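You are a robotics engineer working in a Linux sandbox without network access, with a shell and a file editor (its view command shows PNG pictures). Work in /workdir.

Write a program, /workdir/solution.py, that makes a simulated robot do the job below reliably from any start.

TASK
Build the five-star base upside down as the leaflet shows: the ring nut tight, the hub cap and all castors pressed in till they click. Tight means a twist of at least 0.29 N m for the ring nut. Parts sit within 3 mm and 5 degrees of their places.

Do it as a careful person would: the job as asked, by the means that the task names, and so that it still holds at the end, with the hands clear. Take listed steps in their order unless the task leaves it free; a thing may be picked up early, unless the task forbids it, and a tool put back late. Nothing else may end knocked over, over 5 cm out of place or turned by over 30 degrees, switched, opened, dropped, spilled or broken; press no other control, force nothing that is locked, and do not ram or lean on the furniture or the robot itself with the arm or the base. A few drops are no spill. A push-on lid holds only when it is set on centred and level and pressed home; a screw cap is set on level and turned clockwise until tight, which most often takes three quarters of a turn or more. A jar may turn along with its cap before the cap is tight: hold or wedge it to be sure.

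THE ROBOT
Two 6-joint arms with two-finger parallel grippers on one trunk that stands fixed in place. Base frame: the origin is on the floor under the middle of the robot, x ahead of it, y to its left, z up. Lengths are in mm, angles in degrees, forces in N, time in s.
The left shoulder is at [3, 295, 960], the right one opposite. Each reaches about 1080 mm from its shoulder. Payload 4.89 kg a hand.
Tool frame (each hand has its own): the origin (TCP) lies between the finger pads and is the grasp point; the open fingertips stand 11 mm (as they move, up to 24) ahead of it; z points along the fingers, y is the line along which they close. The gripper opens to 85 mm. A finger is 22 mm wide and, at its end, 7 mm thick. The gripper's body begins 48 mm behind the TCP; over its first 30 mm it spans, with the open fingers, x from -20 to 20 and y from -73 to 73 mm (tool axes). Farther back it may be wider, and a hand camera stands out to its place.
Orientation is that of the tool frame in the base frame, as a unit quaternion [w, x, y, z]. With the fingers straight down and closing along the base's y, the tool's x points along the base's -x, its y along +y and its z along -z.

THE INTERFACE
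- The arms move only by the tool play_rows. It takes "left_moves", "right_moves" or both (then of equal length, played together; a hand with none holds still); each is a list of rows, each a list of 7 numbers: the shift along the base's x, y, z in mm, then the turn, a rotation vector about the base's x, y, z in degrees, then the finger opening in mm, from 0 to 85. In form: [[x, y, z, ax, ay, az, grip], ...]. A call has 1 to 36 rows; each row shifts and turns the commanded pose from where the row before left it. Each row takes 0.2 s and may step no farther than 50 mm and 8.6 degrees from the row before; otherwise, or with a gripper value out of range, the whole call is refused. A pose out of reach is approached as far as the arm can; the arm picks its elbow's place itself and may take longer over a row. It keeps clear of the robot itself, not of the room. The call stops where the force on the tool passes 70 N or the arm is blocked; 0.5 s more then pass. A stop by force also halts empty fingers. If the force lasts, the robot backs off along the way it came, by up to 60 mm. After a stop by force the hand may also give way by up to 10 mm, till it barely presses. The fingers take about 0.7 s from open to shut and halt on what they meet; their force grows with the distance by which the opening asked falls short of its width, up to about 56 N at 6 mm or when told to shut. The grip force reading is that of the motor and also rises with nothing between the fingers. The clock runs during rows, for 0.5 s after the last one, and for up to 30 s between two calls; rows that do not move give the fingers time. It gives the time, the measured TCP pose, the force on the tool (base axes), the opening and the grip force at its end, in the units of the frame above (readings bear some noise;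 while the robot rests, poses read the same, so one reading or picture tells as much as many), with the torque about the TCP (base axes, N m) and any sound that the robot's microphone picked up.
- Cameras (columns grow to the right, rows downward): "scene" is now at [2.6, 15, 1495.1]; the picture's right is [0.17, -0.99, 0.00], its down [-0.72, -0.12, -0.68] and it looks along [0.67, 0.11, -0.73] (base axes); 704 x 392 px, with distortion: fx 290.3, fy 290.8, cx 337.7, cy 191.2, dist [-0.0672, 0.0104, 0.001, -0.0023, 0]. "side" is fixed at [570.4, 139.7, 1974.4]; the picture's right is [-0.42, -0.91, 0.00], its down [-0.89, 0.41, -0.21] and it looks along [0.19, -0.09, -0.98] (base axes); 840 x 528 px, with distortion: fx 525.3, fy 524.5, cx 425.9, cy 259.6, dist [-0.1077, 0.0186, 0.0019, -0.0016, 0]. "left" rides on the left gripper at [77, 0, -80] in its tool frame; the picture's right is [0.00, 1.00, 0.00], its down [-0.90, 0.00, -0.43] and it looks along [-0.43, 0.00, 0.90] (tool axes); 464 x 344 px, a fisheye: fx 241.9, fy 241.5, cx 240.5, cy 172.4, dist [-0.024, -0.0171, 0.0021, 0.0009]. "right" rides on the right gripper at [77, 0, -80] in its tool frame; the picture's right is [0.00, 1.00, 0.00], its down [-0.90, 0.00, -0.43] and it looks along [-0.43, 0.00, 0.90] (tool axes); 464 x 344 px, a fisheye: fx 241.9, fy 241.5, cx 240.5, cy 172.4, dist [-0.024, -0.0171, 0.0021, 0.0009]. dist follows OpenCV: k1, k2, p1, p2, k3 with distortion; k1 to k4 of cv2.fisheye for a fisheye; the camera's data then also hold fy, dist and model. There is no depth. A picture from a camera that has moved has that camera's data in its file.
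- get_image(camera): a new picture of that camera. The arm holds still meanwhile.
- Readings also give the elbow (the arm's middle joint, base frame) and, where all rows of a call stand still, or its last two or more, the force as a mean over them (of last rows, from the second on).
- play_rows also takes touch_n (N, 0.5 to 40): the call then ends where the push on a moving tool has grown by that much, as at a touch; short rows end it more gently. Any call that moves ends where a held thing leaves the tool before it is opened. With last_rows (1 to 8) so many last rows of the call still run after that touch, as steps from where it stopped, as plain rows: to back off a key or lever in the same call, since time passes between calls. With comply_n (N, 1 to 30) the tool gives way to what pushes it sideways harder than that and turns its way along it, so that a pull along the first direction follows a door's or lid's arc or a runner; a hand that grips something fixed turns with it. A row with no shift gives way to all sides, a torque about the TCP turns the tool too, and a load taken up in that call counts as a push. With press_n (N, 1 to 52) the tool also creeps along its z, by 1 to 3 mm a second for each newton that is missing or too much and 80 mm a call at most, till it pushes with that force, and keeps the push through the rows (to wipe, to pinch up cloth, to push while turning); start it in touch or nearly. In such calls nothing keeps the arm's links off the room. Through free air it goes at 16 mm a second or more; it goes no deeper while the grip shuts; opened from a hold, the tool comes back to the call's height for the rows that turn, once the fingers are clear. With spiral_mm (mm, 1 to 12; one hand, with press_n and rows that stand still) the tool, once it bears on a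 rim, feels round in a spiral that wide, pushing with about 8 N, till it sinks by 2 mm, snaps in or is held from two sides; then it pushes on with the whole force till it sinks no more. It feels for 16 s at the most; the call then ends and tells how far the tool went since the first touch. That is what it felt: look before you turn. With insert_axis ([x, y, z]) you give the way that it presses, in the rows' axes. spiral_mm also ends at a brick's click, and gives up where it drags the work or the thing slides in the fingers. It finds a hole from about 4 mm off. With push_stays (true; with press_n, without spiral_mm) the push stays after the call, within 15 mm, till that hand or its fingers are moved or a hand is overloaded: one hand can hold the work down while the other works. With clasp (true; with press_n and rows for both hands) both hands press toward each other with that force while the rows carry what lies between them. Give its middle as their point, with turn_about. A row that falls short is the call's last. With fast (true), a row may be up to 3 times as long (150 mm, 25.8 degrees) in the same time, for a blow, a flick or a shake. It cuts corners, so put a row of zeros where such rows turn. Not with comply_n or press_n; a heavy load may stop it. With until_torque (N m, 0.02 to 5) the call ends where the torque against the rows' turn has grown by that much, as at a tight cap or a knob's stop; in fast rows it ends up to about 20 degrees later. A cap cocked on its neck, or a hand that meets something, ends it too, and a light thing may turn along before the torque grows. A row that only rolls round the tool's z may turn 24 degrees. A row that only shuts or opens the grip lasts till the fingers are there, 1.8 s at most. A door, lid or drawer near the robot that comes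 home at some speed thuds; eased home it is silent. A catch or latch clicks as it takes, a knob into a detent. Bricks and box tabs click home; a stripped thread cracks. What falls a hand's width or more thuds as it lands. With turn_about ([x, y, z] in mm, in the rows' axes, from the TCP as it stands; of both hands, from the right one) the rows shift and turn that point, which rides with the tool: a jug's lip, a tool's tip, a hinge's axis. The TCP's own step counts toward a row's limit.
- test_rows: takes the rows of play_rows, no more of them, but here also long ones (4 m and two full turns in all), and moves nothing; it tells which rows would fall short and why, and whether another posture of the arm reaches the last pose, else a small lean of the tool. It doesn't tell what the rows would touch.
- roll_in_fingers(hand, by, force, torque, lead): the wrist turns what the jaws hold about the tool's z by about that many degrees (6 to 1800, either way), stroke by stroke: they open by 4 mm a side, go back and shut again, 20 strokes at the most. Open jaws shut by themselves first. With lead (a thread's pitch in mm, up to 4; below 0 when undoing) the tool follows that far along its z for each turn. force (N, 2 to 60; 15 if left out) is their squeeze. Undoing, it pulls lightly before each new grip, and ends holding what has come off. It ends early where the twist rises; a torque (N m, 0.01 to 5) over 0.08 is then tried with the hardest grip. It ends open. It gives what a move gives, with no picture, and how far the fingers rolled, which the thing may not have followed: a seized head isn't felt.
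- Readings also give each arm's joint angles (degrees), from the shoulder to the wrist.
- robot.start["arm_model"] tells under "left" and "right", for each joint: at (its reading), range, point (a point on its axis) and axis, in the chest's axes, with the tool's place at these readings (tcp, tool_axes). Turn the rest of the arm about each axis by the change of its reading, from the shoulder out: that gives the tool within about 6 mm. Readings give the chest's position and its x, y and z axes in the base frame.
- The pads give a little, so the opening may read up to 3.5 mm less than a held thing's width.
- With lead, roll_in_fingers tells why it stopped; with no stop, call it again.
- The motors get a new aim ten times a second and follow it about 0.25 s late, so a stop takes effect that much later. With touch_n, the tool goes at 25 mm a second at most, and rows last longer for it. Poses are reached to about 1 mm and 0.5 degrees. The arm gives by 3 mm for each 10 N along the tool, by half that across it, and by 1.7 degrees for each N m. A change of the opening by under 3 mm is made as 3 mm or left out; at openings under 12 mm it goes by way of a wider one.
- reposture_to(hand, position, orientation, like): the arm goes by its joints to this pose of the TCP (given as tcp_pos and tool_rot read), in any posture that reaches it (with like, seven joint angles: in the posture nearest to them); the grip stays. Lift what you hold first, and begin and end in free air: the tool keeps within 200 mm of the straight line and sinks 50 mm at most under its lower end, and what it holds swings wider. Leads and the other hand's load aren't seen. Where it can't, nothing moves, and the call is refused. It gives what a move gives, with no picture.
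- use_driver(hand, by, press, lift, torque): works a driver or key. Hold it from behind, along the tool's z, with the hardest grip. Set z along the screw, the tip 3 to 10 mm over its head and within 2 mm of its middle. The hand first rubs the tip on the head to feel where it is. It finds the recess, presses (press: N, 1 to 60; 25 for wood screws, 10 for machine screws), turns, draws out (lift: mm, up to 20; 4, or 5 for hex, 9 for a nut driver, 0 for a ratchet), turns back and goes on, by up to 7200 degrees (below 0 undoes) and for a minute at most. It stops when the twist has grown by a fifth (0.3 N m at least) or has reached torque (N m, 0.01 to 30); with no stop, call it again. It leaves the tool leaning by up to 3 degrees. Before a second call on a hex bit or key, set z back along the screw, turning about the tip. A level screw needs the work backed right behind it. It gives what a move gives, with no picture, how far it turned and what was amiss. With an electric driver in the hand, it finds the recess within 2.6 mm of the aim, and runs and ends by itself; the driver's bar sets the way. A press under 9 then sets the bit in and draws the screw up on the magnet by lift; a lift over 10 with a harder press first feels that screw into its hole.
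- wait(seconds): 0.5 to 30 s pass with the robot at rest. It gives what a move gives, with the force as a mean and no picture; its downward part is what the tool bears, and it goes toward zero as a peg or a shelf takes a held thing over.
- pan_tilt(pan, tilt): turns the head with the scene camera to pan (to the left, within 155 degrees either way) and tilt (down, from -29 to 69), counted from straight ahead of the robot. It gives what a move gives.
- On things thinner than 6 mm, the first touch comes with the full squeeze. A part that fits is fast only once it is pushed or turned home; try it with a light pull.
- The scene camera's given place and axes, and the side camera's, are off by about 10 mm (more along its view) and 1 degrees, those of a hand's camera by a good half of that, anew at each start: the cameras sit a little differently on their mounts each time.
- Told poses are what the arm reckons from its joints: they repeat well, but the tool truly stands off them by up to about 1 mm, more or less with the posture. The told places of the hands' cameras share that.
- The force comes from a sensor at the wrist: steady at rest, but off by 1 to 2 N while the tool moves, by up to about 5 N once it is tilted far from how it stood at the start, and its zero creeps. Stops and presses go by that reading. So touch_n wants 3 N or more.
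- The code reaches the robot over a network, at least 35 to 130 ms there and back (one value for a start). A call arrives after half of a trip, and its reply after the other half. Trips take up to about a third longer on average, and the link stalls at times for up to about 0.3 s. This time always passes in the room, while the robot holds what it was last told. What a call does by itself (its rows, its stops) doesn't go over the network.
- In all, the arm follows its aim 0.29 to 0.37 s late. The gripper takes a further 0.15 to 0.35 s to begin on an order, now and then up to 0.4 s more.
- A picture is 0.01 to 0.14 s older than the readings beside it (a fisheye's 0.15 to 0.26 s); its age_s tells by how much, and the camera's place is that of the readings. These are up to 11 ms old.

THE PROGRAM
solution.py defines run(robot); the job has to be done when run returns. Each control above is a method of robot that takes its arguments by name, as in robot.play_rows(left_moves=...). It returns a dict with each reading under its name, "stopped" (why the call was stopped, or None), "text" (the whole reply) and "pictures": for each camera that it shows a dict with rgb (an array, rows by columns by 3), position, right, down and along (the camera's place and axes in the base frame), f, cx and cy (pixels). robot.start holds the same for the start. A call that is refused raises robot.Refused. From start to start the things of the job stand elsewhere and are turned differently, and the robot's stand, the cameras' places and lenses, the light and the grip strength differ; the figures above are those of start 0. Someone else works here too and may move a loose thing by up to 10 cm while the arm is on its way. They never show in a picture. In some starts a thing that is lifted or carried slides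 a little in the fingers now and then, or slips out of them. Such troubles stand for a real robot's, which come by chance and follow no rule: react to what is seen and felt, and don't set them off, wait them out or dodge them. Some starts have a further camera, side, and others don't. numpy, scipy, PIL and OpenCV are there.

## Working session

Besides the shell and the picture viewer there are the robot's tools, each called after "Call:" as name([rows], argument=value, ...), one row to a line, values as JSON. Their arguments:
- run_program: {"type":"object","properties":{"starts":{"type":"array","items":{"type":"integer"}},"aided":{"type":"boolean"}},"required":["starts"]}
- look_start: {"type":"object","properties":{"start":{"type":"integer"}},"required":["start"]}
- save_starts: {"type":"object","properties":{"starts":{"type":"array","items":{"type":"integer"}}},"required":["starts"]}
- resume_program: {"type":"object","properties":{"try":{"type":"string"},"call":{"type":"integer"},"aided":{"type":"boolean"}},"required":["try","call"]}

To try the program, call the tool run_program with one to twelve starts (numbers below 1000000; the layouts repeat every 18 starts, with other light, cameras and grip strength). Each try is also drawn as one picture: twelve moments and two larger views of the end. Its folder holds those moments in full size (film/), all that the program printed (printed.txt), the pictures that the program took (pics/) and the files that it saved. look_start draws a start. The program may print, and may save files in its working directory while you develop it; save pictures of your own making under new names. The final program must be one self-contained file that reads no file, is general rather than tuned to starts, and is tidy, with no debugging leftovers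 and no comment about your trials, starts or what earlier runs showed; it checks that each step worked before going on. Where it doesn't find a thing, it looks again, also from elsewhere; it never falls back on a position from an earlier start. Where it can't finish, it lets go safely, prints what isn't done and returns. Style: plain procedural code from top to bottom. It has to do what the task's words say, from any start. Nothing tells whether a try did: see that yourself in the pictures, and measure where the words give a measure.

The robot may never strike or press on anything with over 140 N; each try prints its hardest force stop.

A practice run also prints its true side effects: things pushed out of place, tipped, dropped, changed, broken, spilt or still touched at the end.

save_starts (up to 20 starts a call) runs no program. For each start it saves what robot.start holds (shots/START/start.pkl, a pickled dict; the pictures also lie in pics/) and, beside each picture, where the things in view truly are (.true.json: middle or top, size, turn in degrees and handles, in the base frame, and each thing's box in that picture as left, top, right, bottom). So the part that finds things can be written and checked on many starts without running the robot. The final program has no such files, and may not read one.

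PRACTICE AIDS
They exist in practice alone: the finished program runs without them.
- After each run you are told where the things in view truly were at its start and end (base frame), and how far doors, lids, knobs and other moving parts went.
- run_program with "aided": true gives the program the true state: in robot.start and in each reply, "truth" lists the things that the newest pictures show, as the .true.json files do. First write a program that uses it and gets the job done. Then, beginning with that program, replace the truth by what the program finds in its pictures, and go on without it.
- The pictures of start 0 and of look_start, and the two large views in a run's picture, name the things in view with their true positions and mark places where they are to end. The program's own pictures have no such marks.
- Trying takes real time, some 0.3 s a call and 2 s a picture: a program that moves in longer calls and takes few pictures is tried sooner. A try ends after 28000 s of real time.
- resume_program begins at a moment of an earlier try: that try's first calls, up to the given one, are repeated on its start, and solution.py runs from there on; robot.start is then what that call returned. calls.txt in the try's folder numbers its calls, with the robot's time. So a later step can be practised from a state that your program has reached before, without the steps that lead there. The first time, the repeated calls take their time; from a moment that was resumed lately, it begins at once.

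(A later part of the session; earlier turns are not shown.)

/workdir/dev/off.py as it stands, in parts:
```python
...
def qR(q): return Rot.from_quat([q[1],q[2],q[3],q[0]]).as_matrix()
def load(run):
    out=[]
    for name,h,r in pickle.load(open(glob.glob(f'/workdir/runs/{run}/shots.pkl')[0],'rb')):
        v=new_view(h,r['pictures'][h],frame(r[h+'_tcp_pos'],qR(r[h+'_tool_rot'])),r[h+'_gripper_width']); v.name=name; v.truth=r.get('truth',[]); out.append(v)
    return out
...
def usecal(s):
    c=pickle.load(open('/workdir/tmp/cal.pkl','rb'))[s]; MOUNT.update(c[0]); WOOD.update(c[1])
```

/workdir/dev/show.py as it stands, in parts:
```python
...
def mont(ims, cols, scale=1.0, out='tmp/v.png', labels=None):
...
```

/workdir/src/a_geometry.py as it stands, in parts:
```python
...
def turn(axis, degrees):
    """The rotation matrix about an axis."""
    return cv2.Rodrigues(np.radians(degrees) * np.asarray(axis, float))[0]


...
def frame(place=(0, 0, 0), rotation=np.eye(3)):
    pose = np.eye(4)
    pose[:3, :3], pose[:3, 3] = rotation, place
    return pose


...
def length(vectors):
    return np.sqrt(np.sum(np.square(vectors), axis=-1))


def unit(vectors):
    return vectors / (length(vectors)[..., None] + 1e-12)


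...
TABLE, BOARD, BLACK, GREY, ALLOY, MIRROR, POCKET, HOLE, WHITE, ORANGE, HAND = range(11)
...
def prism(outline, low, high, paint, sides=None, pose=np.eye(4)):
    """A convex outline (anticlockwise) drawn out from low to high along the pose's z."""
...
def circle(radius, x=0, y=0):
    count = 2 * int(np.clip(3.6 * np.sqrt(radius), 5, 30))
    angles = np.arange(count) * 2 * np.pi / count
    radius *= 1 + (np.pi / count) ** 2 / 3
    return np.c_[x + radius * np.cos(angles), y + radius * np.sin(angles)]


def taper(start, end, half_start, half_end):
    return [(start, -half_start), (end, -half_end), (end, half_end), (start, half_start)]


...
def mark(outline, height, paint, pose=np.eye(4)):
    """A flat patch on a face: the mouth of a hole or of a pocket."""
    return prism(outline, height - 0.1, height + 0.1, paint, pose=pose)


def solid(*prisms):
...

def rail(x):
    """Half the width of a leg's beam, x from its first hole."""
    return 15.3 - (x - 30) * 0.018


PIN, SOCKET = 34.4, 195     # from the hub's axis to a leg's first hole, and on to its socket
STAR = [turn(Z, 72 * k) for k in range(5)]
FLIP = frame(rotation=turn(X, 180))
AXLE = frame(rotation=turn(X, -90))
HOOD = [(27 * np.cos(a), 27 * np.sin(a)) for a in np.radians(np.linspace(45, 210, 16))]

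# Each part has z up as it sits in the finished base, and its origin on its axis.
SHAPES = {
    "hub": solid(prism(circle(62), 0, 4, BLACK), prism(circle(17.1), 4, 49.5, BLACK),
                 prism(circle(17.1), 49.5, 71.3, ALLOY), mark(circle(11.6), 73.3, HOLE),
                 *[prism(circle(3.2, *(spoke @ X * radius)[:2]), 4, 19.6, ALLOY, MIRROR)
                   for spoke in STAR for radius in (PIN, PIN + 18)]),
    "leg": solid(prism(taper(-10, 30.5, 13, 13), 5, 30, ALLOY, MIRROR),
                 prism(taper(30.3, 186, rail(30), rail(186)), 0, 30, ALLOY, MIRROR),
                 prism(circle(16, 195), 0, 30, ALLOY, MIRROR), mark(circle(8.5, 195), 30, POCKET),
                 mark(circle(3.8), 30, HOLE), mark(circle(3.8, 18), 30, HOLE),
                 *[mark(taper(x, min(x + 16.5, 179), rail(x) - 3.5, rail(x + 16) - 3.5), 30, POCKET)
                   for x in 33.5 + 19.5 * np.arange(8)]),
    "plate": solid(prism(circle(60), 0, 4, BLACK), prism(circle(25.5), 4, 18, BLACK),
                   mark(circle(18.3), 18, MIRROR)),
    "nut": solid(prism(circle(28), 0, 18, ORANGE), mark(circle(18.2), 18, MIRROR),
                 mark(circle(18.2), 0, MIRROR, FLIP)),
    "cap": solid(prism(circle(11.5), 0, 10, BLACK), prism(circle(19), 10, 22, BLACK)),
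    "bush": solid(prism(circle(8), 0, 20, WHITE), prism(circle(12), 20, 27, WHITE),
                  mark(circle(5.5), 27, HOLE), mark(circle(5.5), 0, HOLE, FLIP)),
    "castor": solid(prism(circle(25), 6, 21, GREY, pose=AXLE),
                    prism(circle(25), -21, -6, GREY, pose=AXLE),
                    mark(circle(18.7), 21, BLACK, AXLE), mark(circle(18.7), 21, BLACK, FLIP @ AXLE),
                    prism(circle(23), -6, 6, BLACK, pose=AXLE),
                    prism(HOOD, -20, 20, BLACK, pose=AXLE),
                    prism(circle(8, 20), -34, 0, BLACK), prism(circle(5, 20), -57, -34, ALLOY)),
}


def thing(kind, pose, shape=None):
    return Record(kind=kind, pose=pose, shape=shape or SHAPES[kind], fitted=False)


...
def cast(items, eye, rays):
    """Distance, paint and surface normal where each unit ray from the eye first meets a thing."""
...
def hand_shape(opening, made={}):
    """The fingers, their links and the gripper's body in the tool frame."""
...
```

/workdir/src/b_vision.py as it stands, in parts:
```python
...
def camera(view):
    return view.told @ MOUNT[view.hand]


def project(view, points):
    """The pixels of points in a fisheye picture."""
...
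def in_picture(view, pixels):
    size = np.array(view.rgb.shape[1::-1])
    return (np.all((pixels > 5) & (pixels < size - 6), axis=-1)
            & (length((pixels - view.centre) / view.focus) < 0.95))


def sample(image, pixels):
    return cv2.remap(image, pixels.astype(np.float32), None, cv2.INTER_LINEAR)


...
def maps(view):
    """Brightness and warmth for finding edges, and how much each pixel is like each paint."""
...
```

```bash
cd /workdir; cat dev/base0.py dev/head.py dev/e4.py dev/e5.py dev/e6.py dev/show.py dev/lg.sh
```

```text
import numpy as np, cv2, pickle, os, time, sys
from scipy.spatial.transform import Rotation as Rot

def quat_R(q): return Rot.from_quat([q[1], q[2], q[3], q[0]]).as_matrix()
def Rz(a): return Rot.from_euler('z', a, degrees=True).as_matrix()
def Ry(a): return Rot.from_euler('y', a, degrees=True).as_matrix()
def Rx(a): return Rot.from_euler('x', a, degrees=True).as_matrix()
DOWN = np.diag([-1., 1., -1.])
CAM_P = np.array([77., 0, -80.])
CAM_R = np.array([[0,1,0],[-0.9028,0,-0.4302],[-0.4302,0,0.9028]]).T
S = {}
def note(r):
    S['last'] = r
    return r
def pose(h):
    r = S['last']
    return np.array(r[h+'_tcp_pos'], float), quat_R(r[h+'_tool_rot'])
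def brief(h, r, tag=''):
    p, R = pose(h)
    print(tag, 't=%.1f' % r['t'], np.round(p,1), 'rv', np.round(Rot.from_matrix(R@DOWN.T).as_rotvec(degrees=True),1), 'F', r[h+'_ft_force'], 'M', r[h+'_moment'], 'w', r[h+'_gripper_width'], 'gf', r[h+'_gripper_force'], 'stop', r['stopped'], flush=True)
def rows_to(p0, R0, p, R, grip, step=45, astep=8):
    d = np.asarray(p, float) - p0
    rv = Rot.from_matrix(R @ R0.T).as_rotvec(degrees=True)
    n = int(max(1, np.ceil(np.linalg.norm(d)/step), np.ceil(np.linalg.norm(rv)/astep)))
    return [[*map(float, d/n), *map(float, rv/n), float(grip)] for _ in range(n)]
def play(robot, h, rows, **kw):
    r = None
    for i in range(0, len(rows), 36):
        r = note(robot.play_rows(**{h+'_moves': rows[i:i+36]}, **kw))
        if r['stopped']: break
    return r
def move(robot, h, p, R, grip=85, step=45, tag='', **kw):
    p0, R0 = pose(h)
    r = play(robot, h, rows_to(p0, R0, p, R, grip, step), **kw)
    brief(h, r, tag or 'move')
    return r
def cam_pose(target, dist, tilt, yaw=0):
    """tool pose whose camera looks at target from dist; tilt = angle of view from straight down"""
    R = Rz(yaw) @ Ry(25.48 - tilt) @ DOWN
    along = R @ CAM_R[:, 2]
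    c = np.asarray(target, float) - dist*along
    return c - R @ CAM_P, R
SHOTS = []
def shot(robot, h, name):
    r = robot.get_image(camera=h)
    SHOTS.append((name, h, dict(S['last'], **r)))
    return r
def dump(name='shots.pkl'):
    pickle.dump(SHOTS, open(name, 'wb'))

def ik(h, p, R, q6ref=0):
    """joint angles of the start posture family; None if out of reach"""
    s = 1 if h == 'left' else -1
    w = np.asarray(p, float) - 242*R[:, 2] - np.array([60, 420*s, 960.])
    r = np.hypot(w[0], w[1])
    if r < 200: return None
    az = np.arctan2(w[1], w[0]) + s*np.arcsin(134/r)
    e = np.array([np.cos(az), np.sin(az), 0]); n = np.array([-np.sin(az), np.cos(az), 0])
    z = R[:, 2]
    a5 = np.cross(z, n); sn = np.linalg.norm(a5)
    if sn < 1e-3: return None
    a5 = a5/sn
    u = w - 100*a5
    d = np.hypot(u@e, u[2])
    return dict(d=d, sin5=sn, a5=a5, az=np.degrees(az))
def reach(h, p, R):
    k = ik(h, p, R)
    return k is not None and k['d'] < 812
def settle(robot, h, grip=85, n=2):
    return play(robot, h, [[0,0,0,0,0,0,grip]]*n)
def go(robot, h, p, R, grip=85, step=45, tag='', still=2, **kw):
    p0, R0 = pose(h)
    r = play(robot, h, rows_to(p0, R0, p, R, grip, step) + [[0,0,0,0,0,0,float(grip)]]*still, **kw)
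    p1, R1 = pose(h)
    brief(h, r, (tag or 'go') + ' err %.1f %.1f' % (np.linalg.norm(p1-p), np.degrees(Rot.from_matrix(R1@R.T).magnitude())))
    return r
def tip(w): return 11 + np.sqrt(57.15**2 - (w/2-5.1)**2) - 43.2
def extra(r):
    keep=[l for l in r['text'].split('\n') if not l.startswith(('left_','right_','chest','head','t:','stopped','left joints','right joints'))]
    if keep: print('     TEXT', ' | '.join(keep)[:500], flush=True)
def grip(robot,h,w,n=1,tag='grip'):
    r=play(robot,h,[[0,0,0,0,0,0,w]]*n); brief(h,r,tag); extra(r); return r
def rel(robot,h,d,w,step=45,still=0,tag='rel',**kw):
    n=int(max(1,np.ceil(np.linalg.norm(d)/step)))
    r=play(robot,h,[[*map(float,np.array(d)/n),0,0,0,w]]*n+[[0,0,0,0,0,0,w]]*still,**kw); brief(h,r,tag); extra(r); return r
def tool(yaw,tilt=0): return Rz(yaw)@Ry(-tilt)@DOWN
def via(robot,h,pts,w,still=2,tag='via'):
    p0,R0=pose(h); rows=[]
    for p,R in pts:
        rows+=rows_to(p0,R0,p,R,w); p0,R0=np.array(p,float),R
    r=play(robot,h,rows+[[0,0,0,0,0,0,w]]*still); brief(h,r,tag); extra(r); return r
def truth(r,*names):
    for t in r.get('truth',[]):
        if any(n in t['name'] for n in names): print('     TRUE',t['name'],t['centre'],t['yaw'],t['tilt'])
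def both(robot, L, R, w=85, step=70, astep=16, still=2, tag='both'):
    rows={}
    for h,T in (('left',L),('right',R)):
        if T is not None:
            p0,R0=pose(h); d=np.array(T[0],float)-p0; rv=Rot.from_matrix(T[1]@R0.T).as_rotvec(degrees=True)
            rows[h]=(d,rv)
    n=int(max(max(np.ceil(np.linalg.norm(d)/step),np.ceil(np.linalg.norm(rv)/astep),1) for d,rv in rows.values()))
    r=note(robot.play_rows(fast=True,**{h+'_moves':[[*map(float,d/n),*map(float,rv/n),w]]*n+[[0,0,0,0,0,0,w]]*still for h,(d,rv) in rows.items()}))
    for h,T in (('left',L),('right',R)):
        if T is not None:
            p1,R1=pose(h); brief(h,r,'%s %s err %.1f %.1f'%(tag,h,np.linalg.norm(p1-T[0]),np.degrees(Rot.from_matrix(R1@T[1].T).magnitude())))
    extra(r)
    return r
def run(robot):
    import traceback
    so=sys.stdout; sys.stdout=open('log.txt','w')
    try: main(robot)
    except Exception: traceback.print_exc(file=sys.stdout)
    dump(); sys.stdout.close(); sys.stdout=so
def still(robot,h,n,w,tag,**kw):
    r=play(robot,h,[[0,0,0,0,0,0,w]]*n,**kw); brief(h,r,tag); extra(r); return r
def run(robot):
    note(robot.start); t0=time.time()
    hub=[t for t in robot.start['truth'] if 'hub' in t['name']][0]['centre']
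    for L,R in (((677,330),(677,-330)),((867,330),(867,-330)),((867,650),(855,-50)),((677,650),(677,-50))):
        both(robot,([*L,960],DOWN),([*R,960],DOWN))
        shot(robot,'left','survey'); shot(robot,'right','survey')
    print(time.time()-t0)
    H=[hub[0],hub[1],770]
    for h,views in (('right',[(35,55),(-40,45),(35,35),(110,45)]),('left',[(-15,55),(-90,40),(-15,30),(60,40)])):
        for yaw,tilt in views:
            az=np.degrees(np.arctan2(H[1]-(420 if h=='left' else -420),H[0]-60))
            for lean in range(0,50,5):
                R=Rz(az)@Ry(-lean)@Rz(yaw-az)@Ry(25.48-tilt)@DOWN
                p=np.array(H)-210*(R@CAM_R[:,2])-R@CAM_P
                if reach(h,p,R): break
            print('lean',lean)
            both(robot,*(((p,R),None) if h=='left' else (None,(p,R))))
            shot(robot,h,'hub')
        if h=='right': both(robot,([677,500,960],DOWN),([677,-250,960],DOWN),still=0)
    dump(); print(time.time()-t0)
def run(robot):
    import traceback
    so=sys.stdout; sys.stdout=open('log.txt','w')
    try: main(robot)
    except Exception: traceback.print_exc(file=sys.stdout)
    dump(); sys.stdout.close(); sys.stdout=so
def still(robot,h,n,w,tag,**kw):
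    r=play(robot,h,[[0,0,0,0,0,0,w]]*n,**kw); brief(h,r,tag); extra(r); return r
def main(robot):
    note(robot.wait(seconds=0.5)); h='left'; A=np.array; H=A([759.3,109.7,0])
    rel(robot,h,[0,0,60],75)
    both(robot,([720,300,890],tool(80)),([650,-300,930],DOWN),w=75,still=0)
    via(robot,h,[([950,617,850],DOWN),([950,617,775.5],DOWN)],75)
    grip(robot,h,0); p0,_=pose(h); off=p0-A([950,617,749])
    rel(robot,h,[0,0,90],0,still=3,tag='plate lifted'); r=shot(robot,h,'plate held'); truth(r,'plate')
    via(robot,h,[(H+off+[0,0,850],DOWN),(H+off+[0,0,822],DOWN)],0); r=shot(robot,h,'plate hover'); truth(r,'plate','hub')
    rel(robot,h,[0,0,-56],0,step=4,touch_n=5,tag='plate down')
    if pose(h)[0][2]>off[2]+774: still(robot,h,3,0,'spiral',press_n=10,spiral_mm=4)
    if pose(h)[0][2]>off[2]+774: rel(robot,h,[0,0,-50],0,step=4,touch_n=8,tag='plate down 2')
    grip(robot,h,75); rel(robot,h,[0,0,70],75,still=1); r=shot(robot,h,'plate on'); truth(r,'plate','hub')
    # nut
    via(robot,h,[([946.3,331,850],DOWN),([946.3,331,762.5],DOWN)],78)
    grip(robot,h,0); p0,_=pose(h); off=p0-A([946.3,331,740]); off[1]=0
    rel(robot,h,[0,0,100],0,still=3,tag='nut lifted'); shot(robot,h,'nut held')
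    via(robot,h,[(H+off+[0,0,850],tool(0)),(H+off+[0,0,822],tool(0))],0); shot(robot,h,'nut hover')
    rel(robot,h,[0,0,-36],0,step=3,touch_n=5,tag='nut down'); shot(robot,h,'nut touch')
    for k in range(2):
        r=play(robot,h,[[0,0,0,0,0,-24,0]]*3,press_n=6,until_torque=0.4); brief(h,r,'turn'); extra(r)
    for k in range(3):
        r=note(robot.roll_in_fingers(hand=h,by=720,force=20,torque=0.42,lead=3)); brief(h,r,'roll'); extra(r)
        r=shot(robot,h,'nut rolled'); truth(r,'hub')
        if 'twist' in S['last']['text'] or 'torque' in S['last']['text']: break
    rel(robot,h,[0,0,70],80,still=1); shot(robot,h,'nut on')
    # cap
    R=tool(-56)
    via(robot,h,[([922,453,870],R),([922,453,783.3],R)],55)
    grip(robot,h,0); p0,_=pose(h); off=A([0,0,p0[2]-759])
    rel(robot,h,[0,0,90],0,still=3,tag='cap lifted'); shot(robot,h,'cap held')
    via(robot,h,[(H+off+[0,0,850],R),(H+off+[0,0,834],R)],0); shot(robot,h,'cap hover')
    rel(robot,h,[0,0,-24],0,step=3,touch_n=5,tag='cap down')
    for f in (12,25,40,50): r=still(robot,h,5,0,'cap press %d'%f,press_n=f)
    grip(robot,h,60); rel(robot,h,[0,0,70],60,still=1); shot(robot,h,'cap on')
    both(robot,([700,400,930],DOWN),None,still=0)
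    # bush
    h='right'; T=H+230*A([np.cos(np.radians(-132)),np.sin(np.radians(-132)),0])
    p,R=cam_pose([T[0],T[1],770],150,15); go(robot,h,p,R,45); shot(robot,h,'socket')
    via(robot,h,[([608,-295,850],DOWN),([608,-295,785],DOWN)],45)
    grip(robot,h,0); p0,_=pose(h); off=A([p0[0]-608,0,p0[2]-760])
    rel(robot,h,[0,0,60],0,still=3,tag='bush lifted'); shot(robot,h,'bush held')
    via(robot,h,[(T+off+[0,0,820],DOWN),(T+off+[0,0,798],DOWN)],0); r=shot(robot,h,'bush hover'); truth(r,'bush')
    rel(robot,h,[0,0,-30],0,step=3,touch_n=5,tag='bush down')
    if pose(h)[0][2]>off[2]+786: still(robot,h,3,0,'spiral',press_n=10,spiral_mm=4)
    for f in (12,25): r=still(robot,h,5,0,'bush press %d'%f,press_n=f)
    T[:2]=pose(h)[0][:2]-off[:2]
    grip(robot,h,45); rel(robot,h,[0,0,70],45,still=1); r=shot(robot,h,'bush on'); truth(r,'bush')
    # castor
    C=A([896.3,-429.8,770.7]); R=tool(-127); s=Rz(-127)@A([1.,0,0]); l=Rz(-37)@A([1.,0,0])
    via(robot,h,[([750,-300,900],tool(-60)),(C+[0,0,110],R),(C+[0,0,5],R)],75)
    grip(robot,h,0); p0,R0=pose(h); tipT=R0.T@(C+20*l+57*s-p0); print('stem tip in tool',tipT)
    rel(robot,h,[0,0,130],0,still=3,tag='castor lifted'); r=shot(robot,h,'castor held'); truth(r,'castor')
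    R=Rz(35)@Ry(-90)@DOWN
    print(R.round(2))
    pts=[([750,-300,920],tool(-50)),([620,-150,920],tool(35)),(T+[0,0,850]-R@tipT,R),(T+[0,0,787]-R@tipT,R)]
    via(robot,h,pts,0); r=shot(robot,h,'castor hover'); truth(r,'castor')
    p,Rl=cam_pose([T[0],T[1],790],220,55,-80); both(robot,(p,Rl),None); shot(robot,'left','castor hover')
    rel(robot,h,[0,0,-36],0,step=3,touch_n=5,tag='castor down'); shot(robot,'left','castor down')
    if (pose(h)[0]+R@tipT)[2]>773: still(robot,h,3,0,'spiral',press_n=10,spiral_mm=4,insert_axis=[0,0,-1])
    for f in (12,25,40,50): r=still(robot,h,5,0,'castor press %d'%f,press_n=f,insert_axis=[0,0,-1]); shot(robot,'left','castor press')
    shot(robot,h,'castor in')
    grip(robot,h,75); rel(robot,h,-60*R[:,2]+[0,0,40],75,still=1); r=shot(robot,h,'castor on'); truth(r,'castor','hub'); shot(robot,'left','castor on')
def main(robot):
    note(robot.wait(seconds=0.5)); h='left'; A=np.array; H=A([759.3,109.7,0])
    rel(robot,h,[0,0,60],75)
    both(robot,([720,400,900],tool(80)),([650,-300,930],DOWN),w=75,still=0)
    h='right'; T=H+230*A([np.cos(np.radians(-132)),np.sin(np.radians(-132)),0])
    for yaw,tl in ((0,15),(60,40),(-60,40)):
        p,R=cam_pose([T[0],T[1],770],160,tl,yaw); both(robot,None,(p,R),w=45); shot(robot,h,'socket')
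    via(robot,h,[([608,-295,850],DOWN),([608,-295,785],DOWN)],45)
    grip(robot,h,0); p0,_=pose(h); off=A([p0[0]-608,0,p0[2]-760])
    rel(robot,h,[0,0,60],0,still=0,tag='bush lifted')
    via(robot,h,[(T+off+[0,0,820],DOWN),(T+off+[0,0,798],DOWN)],0); r=shot(robot,h,'bush hover')
    rel(robot,h,[0,0,-30],0,step=3,touch_n=5,tag='bush down')
    if pose(h)[0][2]>off[2]+786: still(robot,h,3,0,'spiral',press_n=10,spiral_mm=4)
    for f in (12,25): r=still(robot,h,5,0,'bush press %d'%f,press_n=f)
    T[:2]=pose(h)[0][:2]-off[:2]
    grip(robot,h,45); rel(robot,h,[0,0,70],45,still=1); r=shot(robot,h,'bush on'); truth(r,'bush')
    # castor
    C=A([896.3,-429.8,770.7]); R=tool(53)
    via(robot,h,[([750,-300,900],tool(20)),(C+[0,0,110],R),(C+[0,0,19],R)],75)
    grip(robot,h,0); p0,R0=pose(h); dz=p0[2]-C[2]
    rel(robot,h,[0,0,110],0,still=2,tag='castor lifted'); r=shot(robot,h,'castor held')
    C=A([735,-70,761.7]); R=tool(160)
    via(robot,h,[(C+[0,0,140],R),(C+[0,0,dz+6],R)],0,still=0)
    rel(robot,h,[0,0,-12],0,step=3,touch_n=4,tag='stage'); grip(robot,h,75); rel(robot,h,[0,0,60],75,still=2); r=shot(robot,h,'staged'); truth(r,'soft')
    R=tool(160,-45); s=Rz(-20)@A([1.,0,0]); l=Rz(70)@A([1.,0,0]); z=R[:,2]
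    via(robot,h,[(C-70*z,R)],75); shot(robot,h,'staged'); via(robot,h,[(C-5*z,R)],75)
    grip(robot,h,0); p0,R0=pose(h); tipT=R0.T@(C+20*l+57*s-p0); print('stem tip in tool',tipT)
    rel(robot,h,[0,0,110],0,still=3,tag='castor lifted'); r=shot(robot,h,'castor held'); truth(r,'soft')
    R=tool(40,45)
    pts=[([680,-70,890],tool(100)),(T+[0,0,830]-R@tipT,R),(T+[0,0,787]-R@tipT,R)]
    via(robot,h,pts,0); r=shot(robot,h,'castor hover'); truth(r,'soft')
    p,Rl=cam_pose([T[0],T[1],790],240,55,-100); both(robot,(p,Rl),None); shot(robot,'left','castor hover')
    rel(robot,h,[0,0,-36],0,step=3,touch_n=5,tag='castor down'); shot(robot,'left','castor down'); shot(robot,h,'castor down')
    print('tip',pose(h)[0]+R@tipT)
    if (pose(h)[0]+R@tipT)[2]>773: still(robot,h,3,0,'spiral',press_n=10,spiral_mm=4,insert_axis=[0,0,-1])
    for f in (12,25,40,50):
        r=still(robot,h,6,0,'castor press %d'%f,press_n=f,insert_axis=[0,0,-1]); print('tip',pose(h)[0]+R@tipT)
        if 'heard' in r['text']: break
    r=shot(robot,h,'castor in'); truth(r,'soft','hub'); shot(robot,'left','castor in')
    d=pose(h)[1]@tipT
    r=play(robot,h,[[0,0,0,0,0,2,0]]*6+[[0,0,0,0,0,0,0]]*2,turn_about=list(map(float,d))); brief(h,r,'swivel'); extra(r)
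    r=shot(robot,h,'castor swivel'); truth(r,'soft','leg','bush')
    rel(robot,h,[0,0,1.5],0,still=3,tag='pull'); rel(robot,h,[0,0,-1.5],0,still=1,tag='pull')
    grip(robot,h,75); rel(robot,h,-70*R[:,2],75,still=1); r=shot(robot,h,'castor on'); truth(r,'soft','hub'); shot(robot,'left','castor on')
    both(robot,([720,400,900],DOWN),([600,-300,930],DOWN),w=75,still=0)
    h='left'
    via(robot,h,[([950,617,850],DOWN),([950,617,775.5],DOWN)],75)
    grip(robot,h,0); p0,_=pose(h); off=p0-A([950,617,749])
    via(robot,h,[(p0+[0,0,90],DOWN),(H+off+[0,0,850],DOWN),(H+off+[0,0,822],DOWN)],0)
    still(robot,h,3,0,'spiral',press_n=10,spiral_mm=4)
    if pose(h)[0][2]>off[2]+774: rel(robot,h,[0,0,-50],0,step=4,touch_n=8,tag='plate down 2')
    H[:2]=(pose(h)[0]-off)[:2]
    grip(robot,h,75); rel(robot,h,[0,0,70],75)
    via(robot,h,[([946.3,331,850],DOWN),([946.3,331,762.5],DOWN)],78)
    grip(robot,h,0); p0,_=pose(h); off=p0-A([946.3,331,740]); off[1]=0
    via(robot,h,[(p0+[0,0,100],DOWN),(H+off+[0,0,850],tool(0)),(H+off+[0,0,822],tool(0))],0)
    rel(robot,h,[0,0,-36],0,step=3,touch_n=5,tag='nut down')
    if pose(h)[0][2]>off[2]+806: still(robot,h,3,0,'spiral',press_n=10,spiral_mm=4)
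    n=6
    for k in range(6):
        r=play(robot,h,[[0,0,0,0,0,-24,0]]*n,press_n=6,until_torque=0.25); brief(h,r,'turn'); extra(r)
        if r['stopped']: break
        n=12
        r=play(robot,h,[[0,0,0,0,0,0,72]]+[[0,0,0,0,0,24,72]]*n+[[0,0,0,0,0,0,72]]+[[0,0,0,0,0,0,0]]); brief(h,r,'back'); extra(r)
    r=shot(robot,h,'nut'); truth(r,'hub')
    still(robot,h,3,0,'rest')
    for k in range(4):
        r=play(robot,h,[[0,0,0,0,0,-1,0]]*4+[[0,0,0,0,0,0,0]]*2); brief(h,r,'slow'); extra(r)
    r=shot(robot,h,'nut'); truth(r,'hub')
    hub=[t for t in r['truth'] if 'hub' in t['name']][0]; a=hub['yaw']+90-72
    R=tool(a+180); q=A(hub['centre'])*[1,1,0]+Rz(a)@A([180.,0,0])
    via(robot,'right',[(q+[0,0,900],tool(a)),(q+[0,0,775],tool(a))],55); grip(robot,'right',0)
    r=play(robot,h,[[0,0,0,0,0,0,72]]+[[0,0,0,0,0,24,72]]*3+[[0,0,0,0,0,0,72]]+[[0,0,0,0,0,0,0]]); brief(h,r,'back'); extra(r)
    for k in range(14):
        r=play(robot,h,[[0,0,0,0,0,-2,0]]*3+[[0,0,0,0,0,0,0]]*2); brief(h,r,'hard'); extra(r)
    grip(robot,h,75); rel(robot,h,[0,0,70],75); r=shot(robot,h,'nut'); truth(r,'hub'); grip(robot,'right',60)
import sys, pickle, numpy as np, cv2, glob
from PIL import Image
def mont(ims, cols, scale=1.0, out='tmp/v.png', labels=None):
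    ims=[cv2.resize(i,None,fx=scale,fy=scale,interpolation=cv2.INTER_CUBIC) if scale!=1 else i.copy() for i in ims]
    H=max(i.shape[0] for i in ims); W=max(i.shape[1] for i in ims)
    o=[]
    for k,i in enumerate(ims):
        if i.ndim==2: i=np.dstack([i]*3)
        c=np.zeros((H,W,3),np.uint8); c[:i.shape[0],:i.shape[1]]=np.clip(i,0,255)
        cv2.putText(c,str(labels[k] if labels else k),(4,16),0,0.55,(255,255,0),1,cv2.LINE_AA)
        o.append(c)
    while len(o)%cols: o.append(np.zeros((H,W,3),np.uint8))
    Image.fromarray(np.vstack([np.hstack(o[i:i+cols]) for i in range(0,len(o),cols)])).save(out)
if __name__=='__main__':
    run=sys.argv[1]; cols=int(sys.argv[2]); sc=float(sys.argv[3])
    fs=sorted(glob.glob(f'runs/{run}*/pics/*.png'))
    fs=[f for f in fs if not f.split('/')[-1].startswith('000')]
    if len(sys.argv)>4:
        idx=[int(a) for a in sys.argv[4:]]
        fs=[f for f in fs if int(f.split('/')[-1].split('_')[0]) in idx]
    mont([np.array(Image.open(f).convert('RGB')) for f in fs],cols,sc,labels=[f.split('/')[-1][:-4] for f in fs])
sed -e 's/left joints allow a turn about the tool.s z of: \[[^]]*\]//; s/right joints allow a turn about the tool.s z of: \[[^]]*\]//' $1 | grep -v '^ *TEXT *$' | cut -c1-${2:-260}
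```

View /workdir/start0/pics/000_side.png

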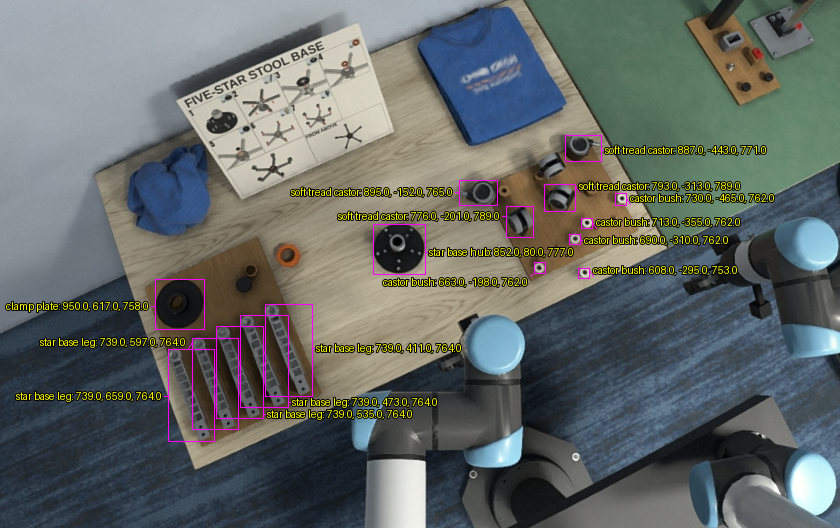

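View /workdir/start0/pics/000_scene.png

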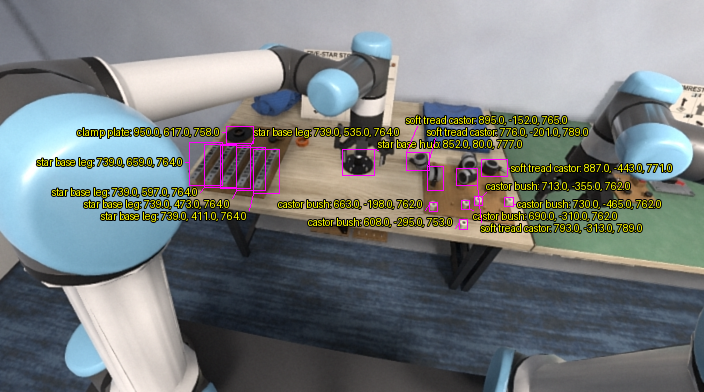

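```bash
cd /workdir; python3 - <<'E'
import re
s=open('src/a_geometry.py').read()
a=s.index('def rail(x):'); b=s.index('def thing(')
new='''def rail(x):
    """Half the width of a leg's beam, x from its first hole."""
    return 15.1 - (x - 30) * 0.0186


PIN, SOCKET = 34.4, 194.4   # from the hub's axis to a leg's first hole, and on to its socket
STEM = np.array([19.7, 0, -56.4])       # the tip of a castor's stem, from between its wheels
STAR = [turn(Z, 72 * k) for k in range(5)]
FLIP = frame(rotation=turn(X, 180))
AXLE = frame(rotation=turn(X, -90))
HOOD = [(28.2 * np.cos(a), 28.2 * np.sin(a)) for a in np.radians(np.linspace(72, 207, 12))]

# Each part has z up as it sits in the finished base, and its origin on its axis.
SHAPES = {
    "hub": solid(prism(circle(62), 0, 4, BLACK), prism(circle(17.1), 4, 49.5, BLACK),
                 prism(circle(17.1), 49.5, 71.3, ALLOY), mark(circle(11.6), 73.3, HOLE),
                 *[prism(circle(3.2, *(spoke @ X * radius)[:2]), 4, 19.6, ALLOY, MIRROR)
                   for spoke in STAR for radius in (PIN, PIN + 18.1)]),
    "leg": solid(prism(taper(-10, 30.2, 13, 13), 5, 29.8, ALLOY, MIRROR),
                 prism(taper(30, 186, rail(30), rail(186)), 0, 29.8, ALLOY, MIRROR),
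                 prism(circle(16, SOCKET), 0, 29.8, ALLOY, MIRROR),
                 mark(circle(8.45, SOCKET), 29.8, POCKET),
                 mark(circle(3.8), 29.8, HOLE), mark(circle(3.8, 18.1), 29.8, HOLE),
                 *[mark(taper(x, min(x + 16.3, 179), rail(x) - 3.25, rail(x + 16) - 3.25), 29.8,
                        POCKET) for x in 33.5 + 19.4 * np.arange(8)]),
    "plate": solid(prism(circle(59.6), 0, 3.4, BLACK), prism(circle(24.9), 3.4, 17.8, BLACK),
                   mark(circle(17.6), 17.8, MIRROR)),
    "nut": solid(prism(circle(27.3), 0, 17.6, ORANGE), mark(circle(17.7), 17.6, MIRROR),
                 mark(circle(17.7), 0, MIRROR, FLIP)),
    "cap": solid(prism(circle(10), 0, 10.5, BLACK), prism(circle(18.6), 10.5, 21, BLACK)),
    "bush": solid(prism(circle(7.85), 0, 20, WHITE, MIRROR),
                  prism(circle(11.9), 20, 27, WHITE, MIRROR),
                  mark(circle(5.6), 27, HOLE), mark(circle(5.6), 0, HOLE, FLIP)),
    "castor": solid(prism(circle(24.5), 6.6, 20.7, GREY, pose=AXLE),
                    prism(circle(24.5), -20.7, -6.6, GREY, pose=AXLE),
                    prism(circle(18.85), -22, 22, BLACK, pose=AXLE),
                    prism(HOOD, -19.8, 19.8, BLACK, pose=AXLE),
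                    prism(circle(9, STEM[0]), -36.5, -2, BLACK),
                    prism(circle(5, STEM[0]), STEM[2], -36.5, ALLOY, MIRROR)),
}


'''
open('src/a_geometry.py','w').write(s[:a]+new+s[b:])
E
cat dev/dims.py | head -40
python3 - <<'E'
exec(open('dev/off.py').read())
V=load('007_start3'); mont([v.rgb for v in V if v.name=='survey'],4,1.0)
E
```

```text
exec(open('/workdir/dev/off.py').read())
def refine(make,p,cases,iters=4,reach=2.5,prior=3.0):
    """cases: list of (item, views, slack, calibrate hand or None, others)"""
    names=list(p); x=np.array([p[n] for n in names],float); x0=x.copy()
    for it in range(iters):
        sh=make(**dict(zip(names,x))); D=[]
        for k in range(len(x)):
            y=x.copy(); y[k]+=1e-3; s2=make(**dict(zip(names,y)))
            D.append((s2.samples[:,0]-sh.samples[:,0])/1e-3 if len(s2.samples)==len(sh.samples) else 0*sh.samples[:,0])
        H=np.eye(len(x))/prior**2; g=(x-x0)/prior**2; sc=[]
        key={tuple(q):i for i,q in enumerate(sh.samples[:,0])}
        for item,views,slack,cal,others in cases:
            item.shape=sh; sc.append(fit(item,views,others,slack,reaches=(4,reach,2),calibrate=cal))
            Js=[];Jn=[];E=[];Wt=[]
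            for v in views:
                l=outline(v,item,others)
                if not len(l.points): continue
                find_edges(l,item.pose,reach); e,s,pts=edge_errors(l,item.pose); idx=[key[tuple(q)] for q in l.points]
                Js.append(np.stack([np.sum(s*(d[idx]@item.pose[:3,:3].T),1) for d in D],1))
                b=[s,np.radians(np.cross(pts-middle(item),s))]
                if cal: eye=camera(v); b+=[-s@eye[:3,:3],-np.radians(np.cross(pts-eye[:3,3],s))@eye[:3,:3]]
                Jn.append(np.hstack(b)); E.append(e); Wt.append(l.trust/(1+(e/0.8)**2))
            Js,Jn,E,Wt=map(np.concatenate,(Js,Jn,E,Wt)); sp=np.r_[slack,[8,8,8,1.5,1.5,1.5] if cal else []]
            A=(Js.T*Wt)@Js; B=(Js.T*Wt)@Jn; C=(Jn.T*Wt)@Jn+4*np.diag(sp**-2.); Ci=np.linalg.inv(C)
            H+=A-B@Ci@B.T; g+=(Js.T*Wt)@E
        x=x-np.linalg.solve(H,g)
        print('score',np.mean(sc).round(3),{n:round(float(a),2) for n,a in zip(names,x)})
    print('sd',{n:round(float(a),2) for n,a in zip(names,np.sqrt(np.diag(np.linalg.inv(H))))})
    return x
```

View /workdir/tmp/v.png

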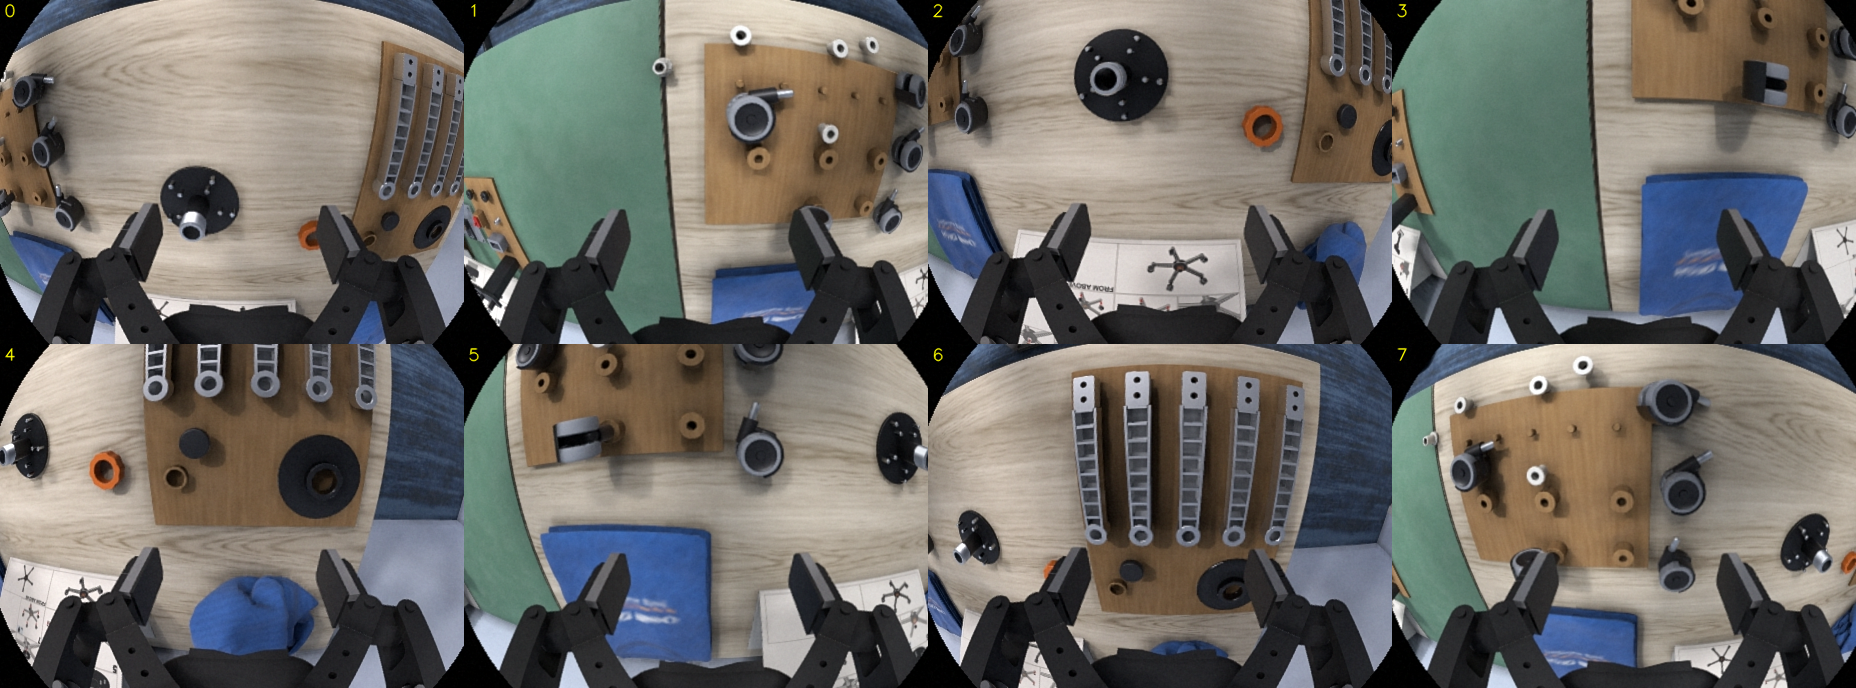

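```bash
cd /workdir; cat > tmp/t1.py <<'E'
exec(open('dev/off.py').read())
def mosaic(V,get,z=762,res=2.5):
    xs=np.arange(1130,440,-res); ys=np.arange(900,-620,-res)
    P=np.stack(np.broadcast_arrays(xs[:,None],ys[None,:],z+0.),-1)
    acc=0;W=0
    for v in V:
        px=project(v,P); eye=camera(v)[:3,3]; d=unit(P-eye)
        ok=in_picture(v,px)&(px[...,1]<200)
        w=ok*(-d[...,2])**30+1e-12
        acc=acc+sample(get(v),px)*w[...,None]; W=W+w
    return acc/W[...,None]
ims=[]
for s in map(int,sys.argv[1:]):
    V=load(f'007_start{s}'); usecal(s); V=[v for v in V if v.name=='survey']
    ims.append(mosaic(V,lambda v:v.rgb.astype(np.float32)))
    m=mosaic(V,lambda v:maps(v).paints)
    ims.append(m@np.array([[0,0,255],[0,200,0],[255,55,255],[255,120,0]]))
    ims.append(np.clip(mosaic(V,lambda v:np.log((cv2.GaussianBlur(v.rgb.astype(np.float32),(0,0),.7)+4)/(WOOD[v.hand]+4)).astype(np.float32))@np.array([1,0,-1])*200+128,0,255))
mont(ims,3,1.0)
E
python3 tmp/t1.py 0 1 2 4
```

```text
(no output)
```

View /workdir/tmp/v.png

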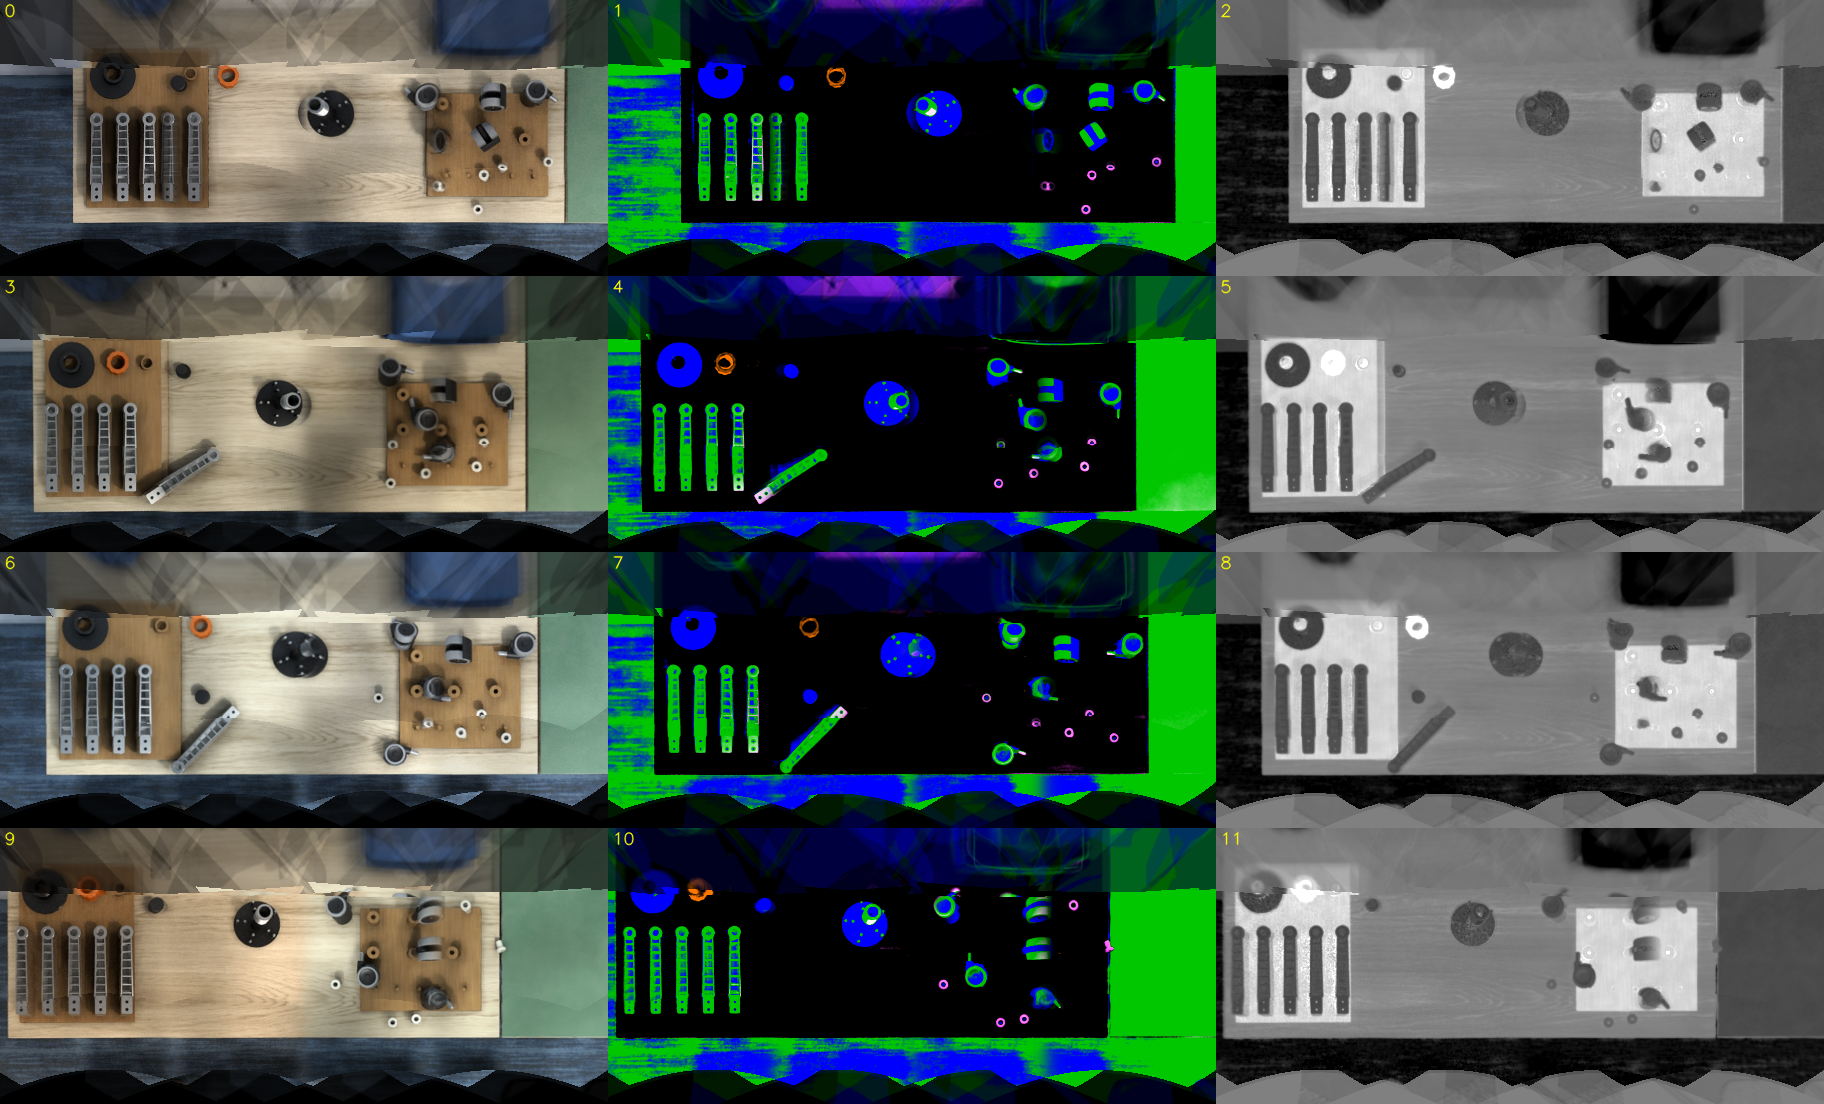

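```bash
cd /workdir; cat dev/e3.py; python3 - <<'E'
exec(open('dev/off.py').read())
usecal(0)
V=load('009_start0'); print([(i,v.name,v.hand) for i,v in enumerate(V)])
raw=pickle.load(open('runs/009_start0/shots.pkl','rb'))
def sil(v,items,z=2):
    H,W=v.rgb.shape[:2]; px=np.stack(np.meshgrid(np.arange(W),np.arange(H)),-1).reshape(-1,2)
    d=(px-v.centre)/v.focus; r=length(d); a=r.copy()
    for _ in range(6): a=r/(1+a**2*np.polyval(v.bend[::-1],np.minimum(a,1.3)**2))
    rays=np.c_[d/(r[:,None]+1e-9)*np.sin(a)[:,None],np.cos(a)]@camera(v)[:3,:3].T
    far,p,n=cast(items,camera(v)[:3,3],rays); m=np.isfinite(far).reshape(H,W).astype(np.uint8)
    im=cv2.resize((255*(v.rgb/255.)**.6).astype(np.uint8),None,fx=z,fy=z,interpolation=cv2.INTER_CUBIC); m=cv2.resize(m,None,fx=z,fy=z)
    cv2.drawContours(im,cv2.findContours(m,cv2.RETR_LIST,cv2.CHAIN_APPROX_NONE)[0],-1,(255,0,0),1); return im
ims=[]
for i,v in enumerate(V):
    if v.hand=='left' and v.name=='castor hover':
        r=raw[i][2]; ims.append(sil(v,[v.gripper,thing('hand',frame(r['right_tcp_pos'],qR(r['right_tool_rot'])),hand_shape(r['right_gripper_width']))]))
    if v.name in('bush hover','castor held') and len(ims)<4: ims.append(sil(v,[v.gripper]))
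mont(ims,2,1.0)
E
```

```text
def run(robot):
    note(robot.start); h='left'; A=np.array
    via(robot,h,[([851.7,80.8,900],DOWN),([851.7,80.8,808],DOWN)],60)
    grip(robot,h,0); rel(robot,h,[0,0,15],0,still=3,tag='hub lifted')
    via(robot,h,[([760,110,823],DOWN)],0,still=0)
    rel(robot,h,[0,0,-20],0,touch_n=4); grip(robot,h,60); p,_=pose(h); c=A([p[0],p[1],0])
    rel(robot,h,[-20,0,80],60,still=2); r=shot(robot,h,'hub'); truth(r,'hub')
    p,R=cam_pose([760,110,770],300,55,60); go(robot,'right',p+[0,-60,0],R)
    for k,(ang,dr,dt,dy) in enumerate([(83.5,0,0,0),(-60.5,1,0,0),(11.5,0,1,0),(-132.5,0,2,0),(155.5,0,0,2)]):
        y=411.3+62*k; gx=637.8+62
        p,R=pose(h)
        pts=[([p[0],p[1],880],R)]
        if k==4: pts.append(([730,300,880],tool(-60)))
        via(robot,h,pts+[([gx,y,880],DOWN),([gx,y,782],DOWN)],48,still=1)
        grip(robot,h,0); p0,_=pose(h)
        rel(robot,h,[0,0,70],0,still=3,tag='leg lifted')
        if k==0: shot(robot,h,'held')
        e=Rz(ang)@A([1.,0,0]); f=Rz(ang)@A([0,1.,0]); R=tool(ang+dy)
        q=c+e*(35+dr)+f*dt+Rz(ang+dy)@A([p0[0]-637.8,p0[1]-y,0])
        via(robot,h,[([gx,y,870],DOWN),([(gx+q[0])/2,(y+q[1])/2,870],tool(ang/2)),(q+[0,0,870],R),(q+[0,0,800],R)],0)
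        if k==0: shot(robot,h,'hover'); shot(robot,'right','hover')
        r=rel(robot,h,[0,0,-26],0,step=3,touch_n=5,tag='leg %d down'%k)
        if pose(h)[0][2]>781:
            r=play(robot,h,[[0,0,0,0,0,0,0]]*3,press_n=10,spiral_mm=4); brief(h,r,'spiral'); extra(r)
        grip(robot,h,48); rel(robot,h,[0,0,60],48,still=2)
        r=shot(robot,'right','after'); truth(r,'hub','leg')
    dump()
[(0, 'socket', 'right'), (1, 'socket', 'right'), (2, 'socket', 'right'), (3, 'bush hover', 'right'), (4, 'bush on', 'right'), (5, 'castor held', 'right'), (6, 'staged', 'right'), (7, 'staged', 'right'), (8, 'castor held', 'right'), (9, 'castor hover', 'right'), (10, 'castor hover', 'left'), (11, 'castor down', 'left'), (12, 'castor down', 'right'), (13, 'castor in', 'right'), (14, 'castor in', 'left'), (15, 'castor swivel', 'right'), (16, 'castor on', 'right'), (17, 'castor on', 'left'), (18, 'nut', 'left'), (19, 'nut', 'left'), (20, 'nut', 'left')]
```

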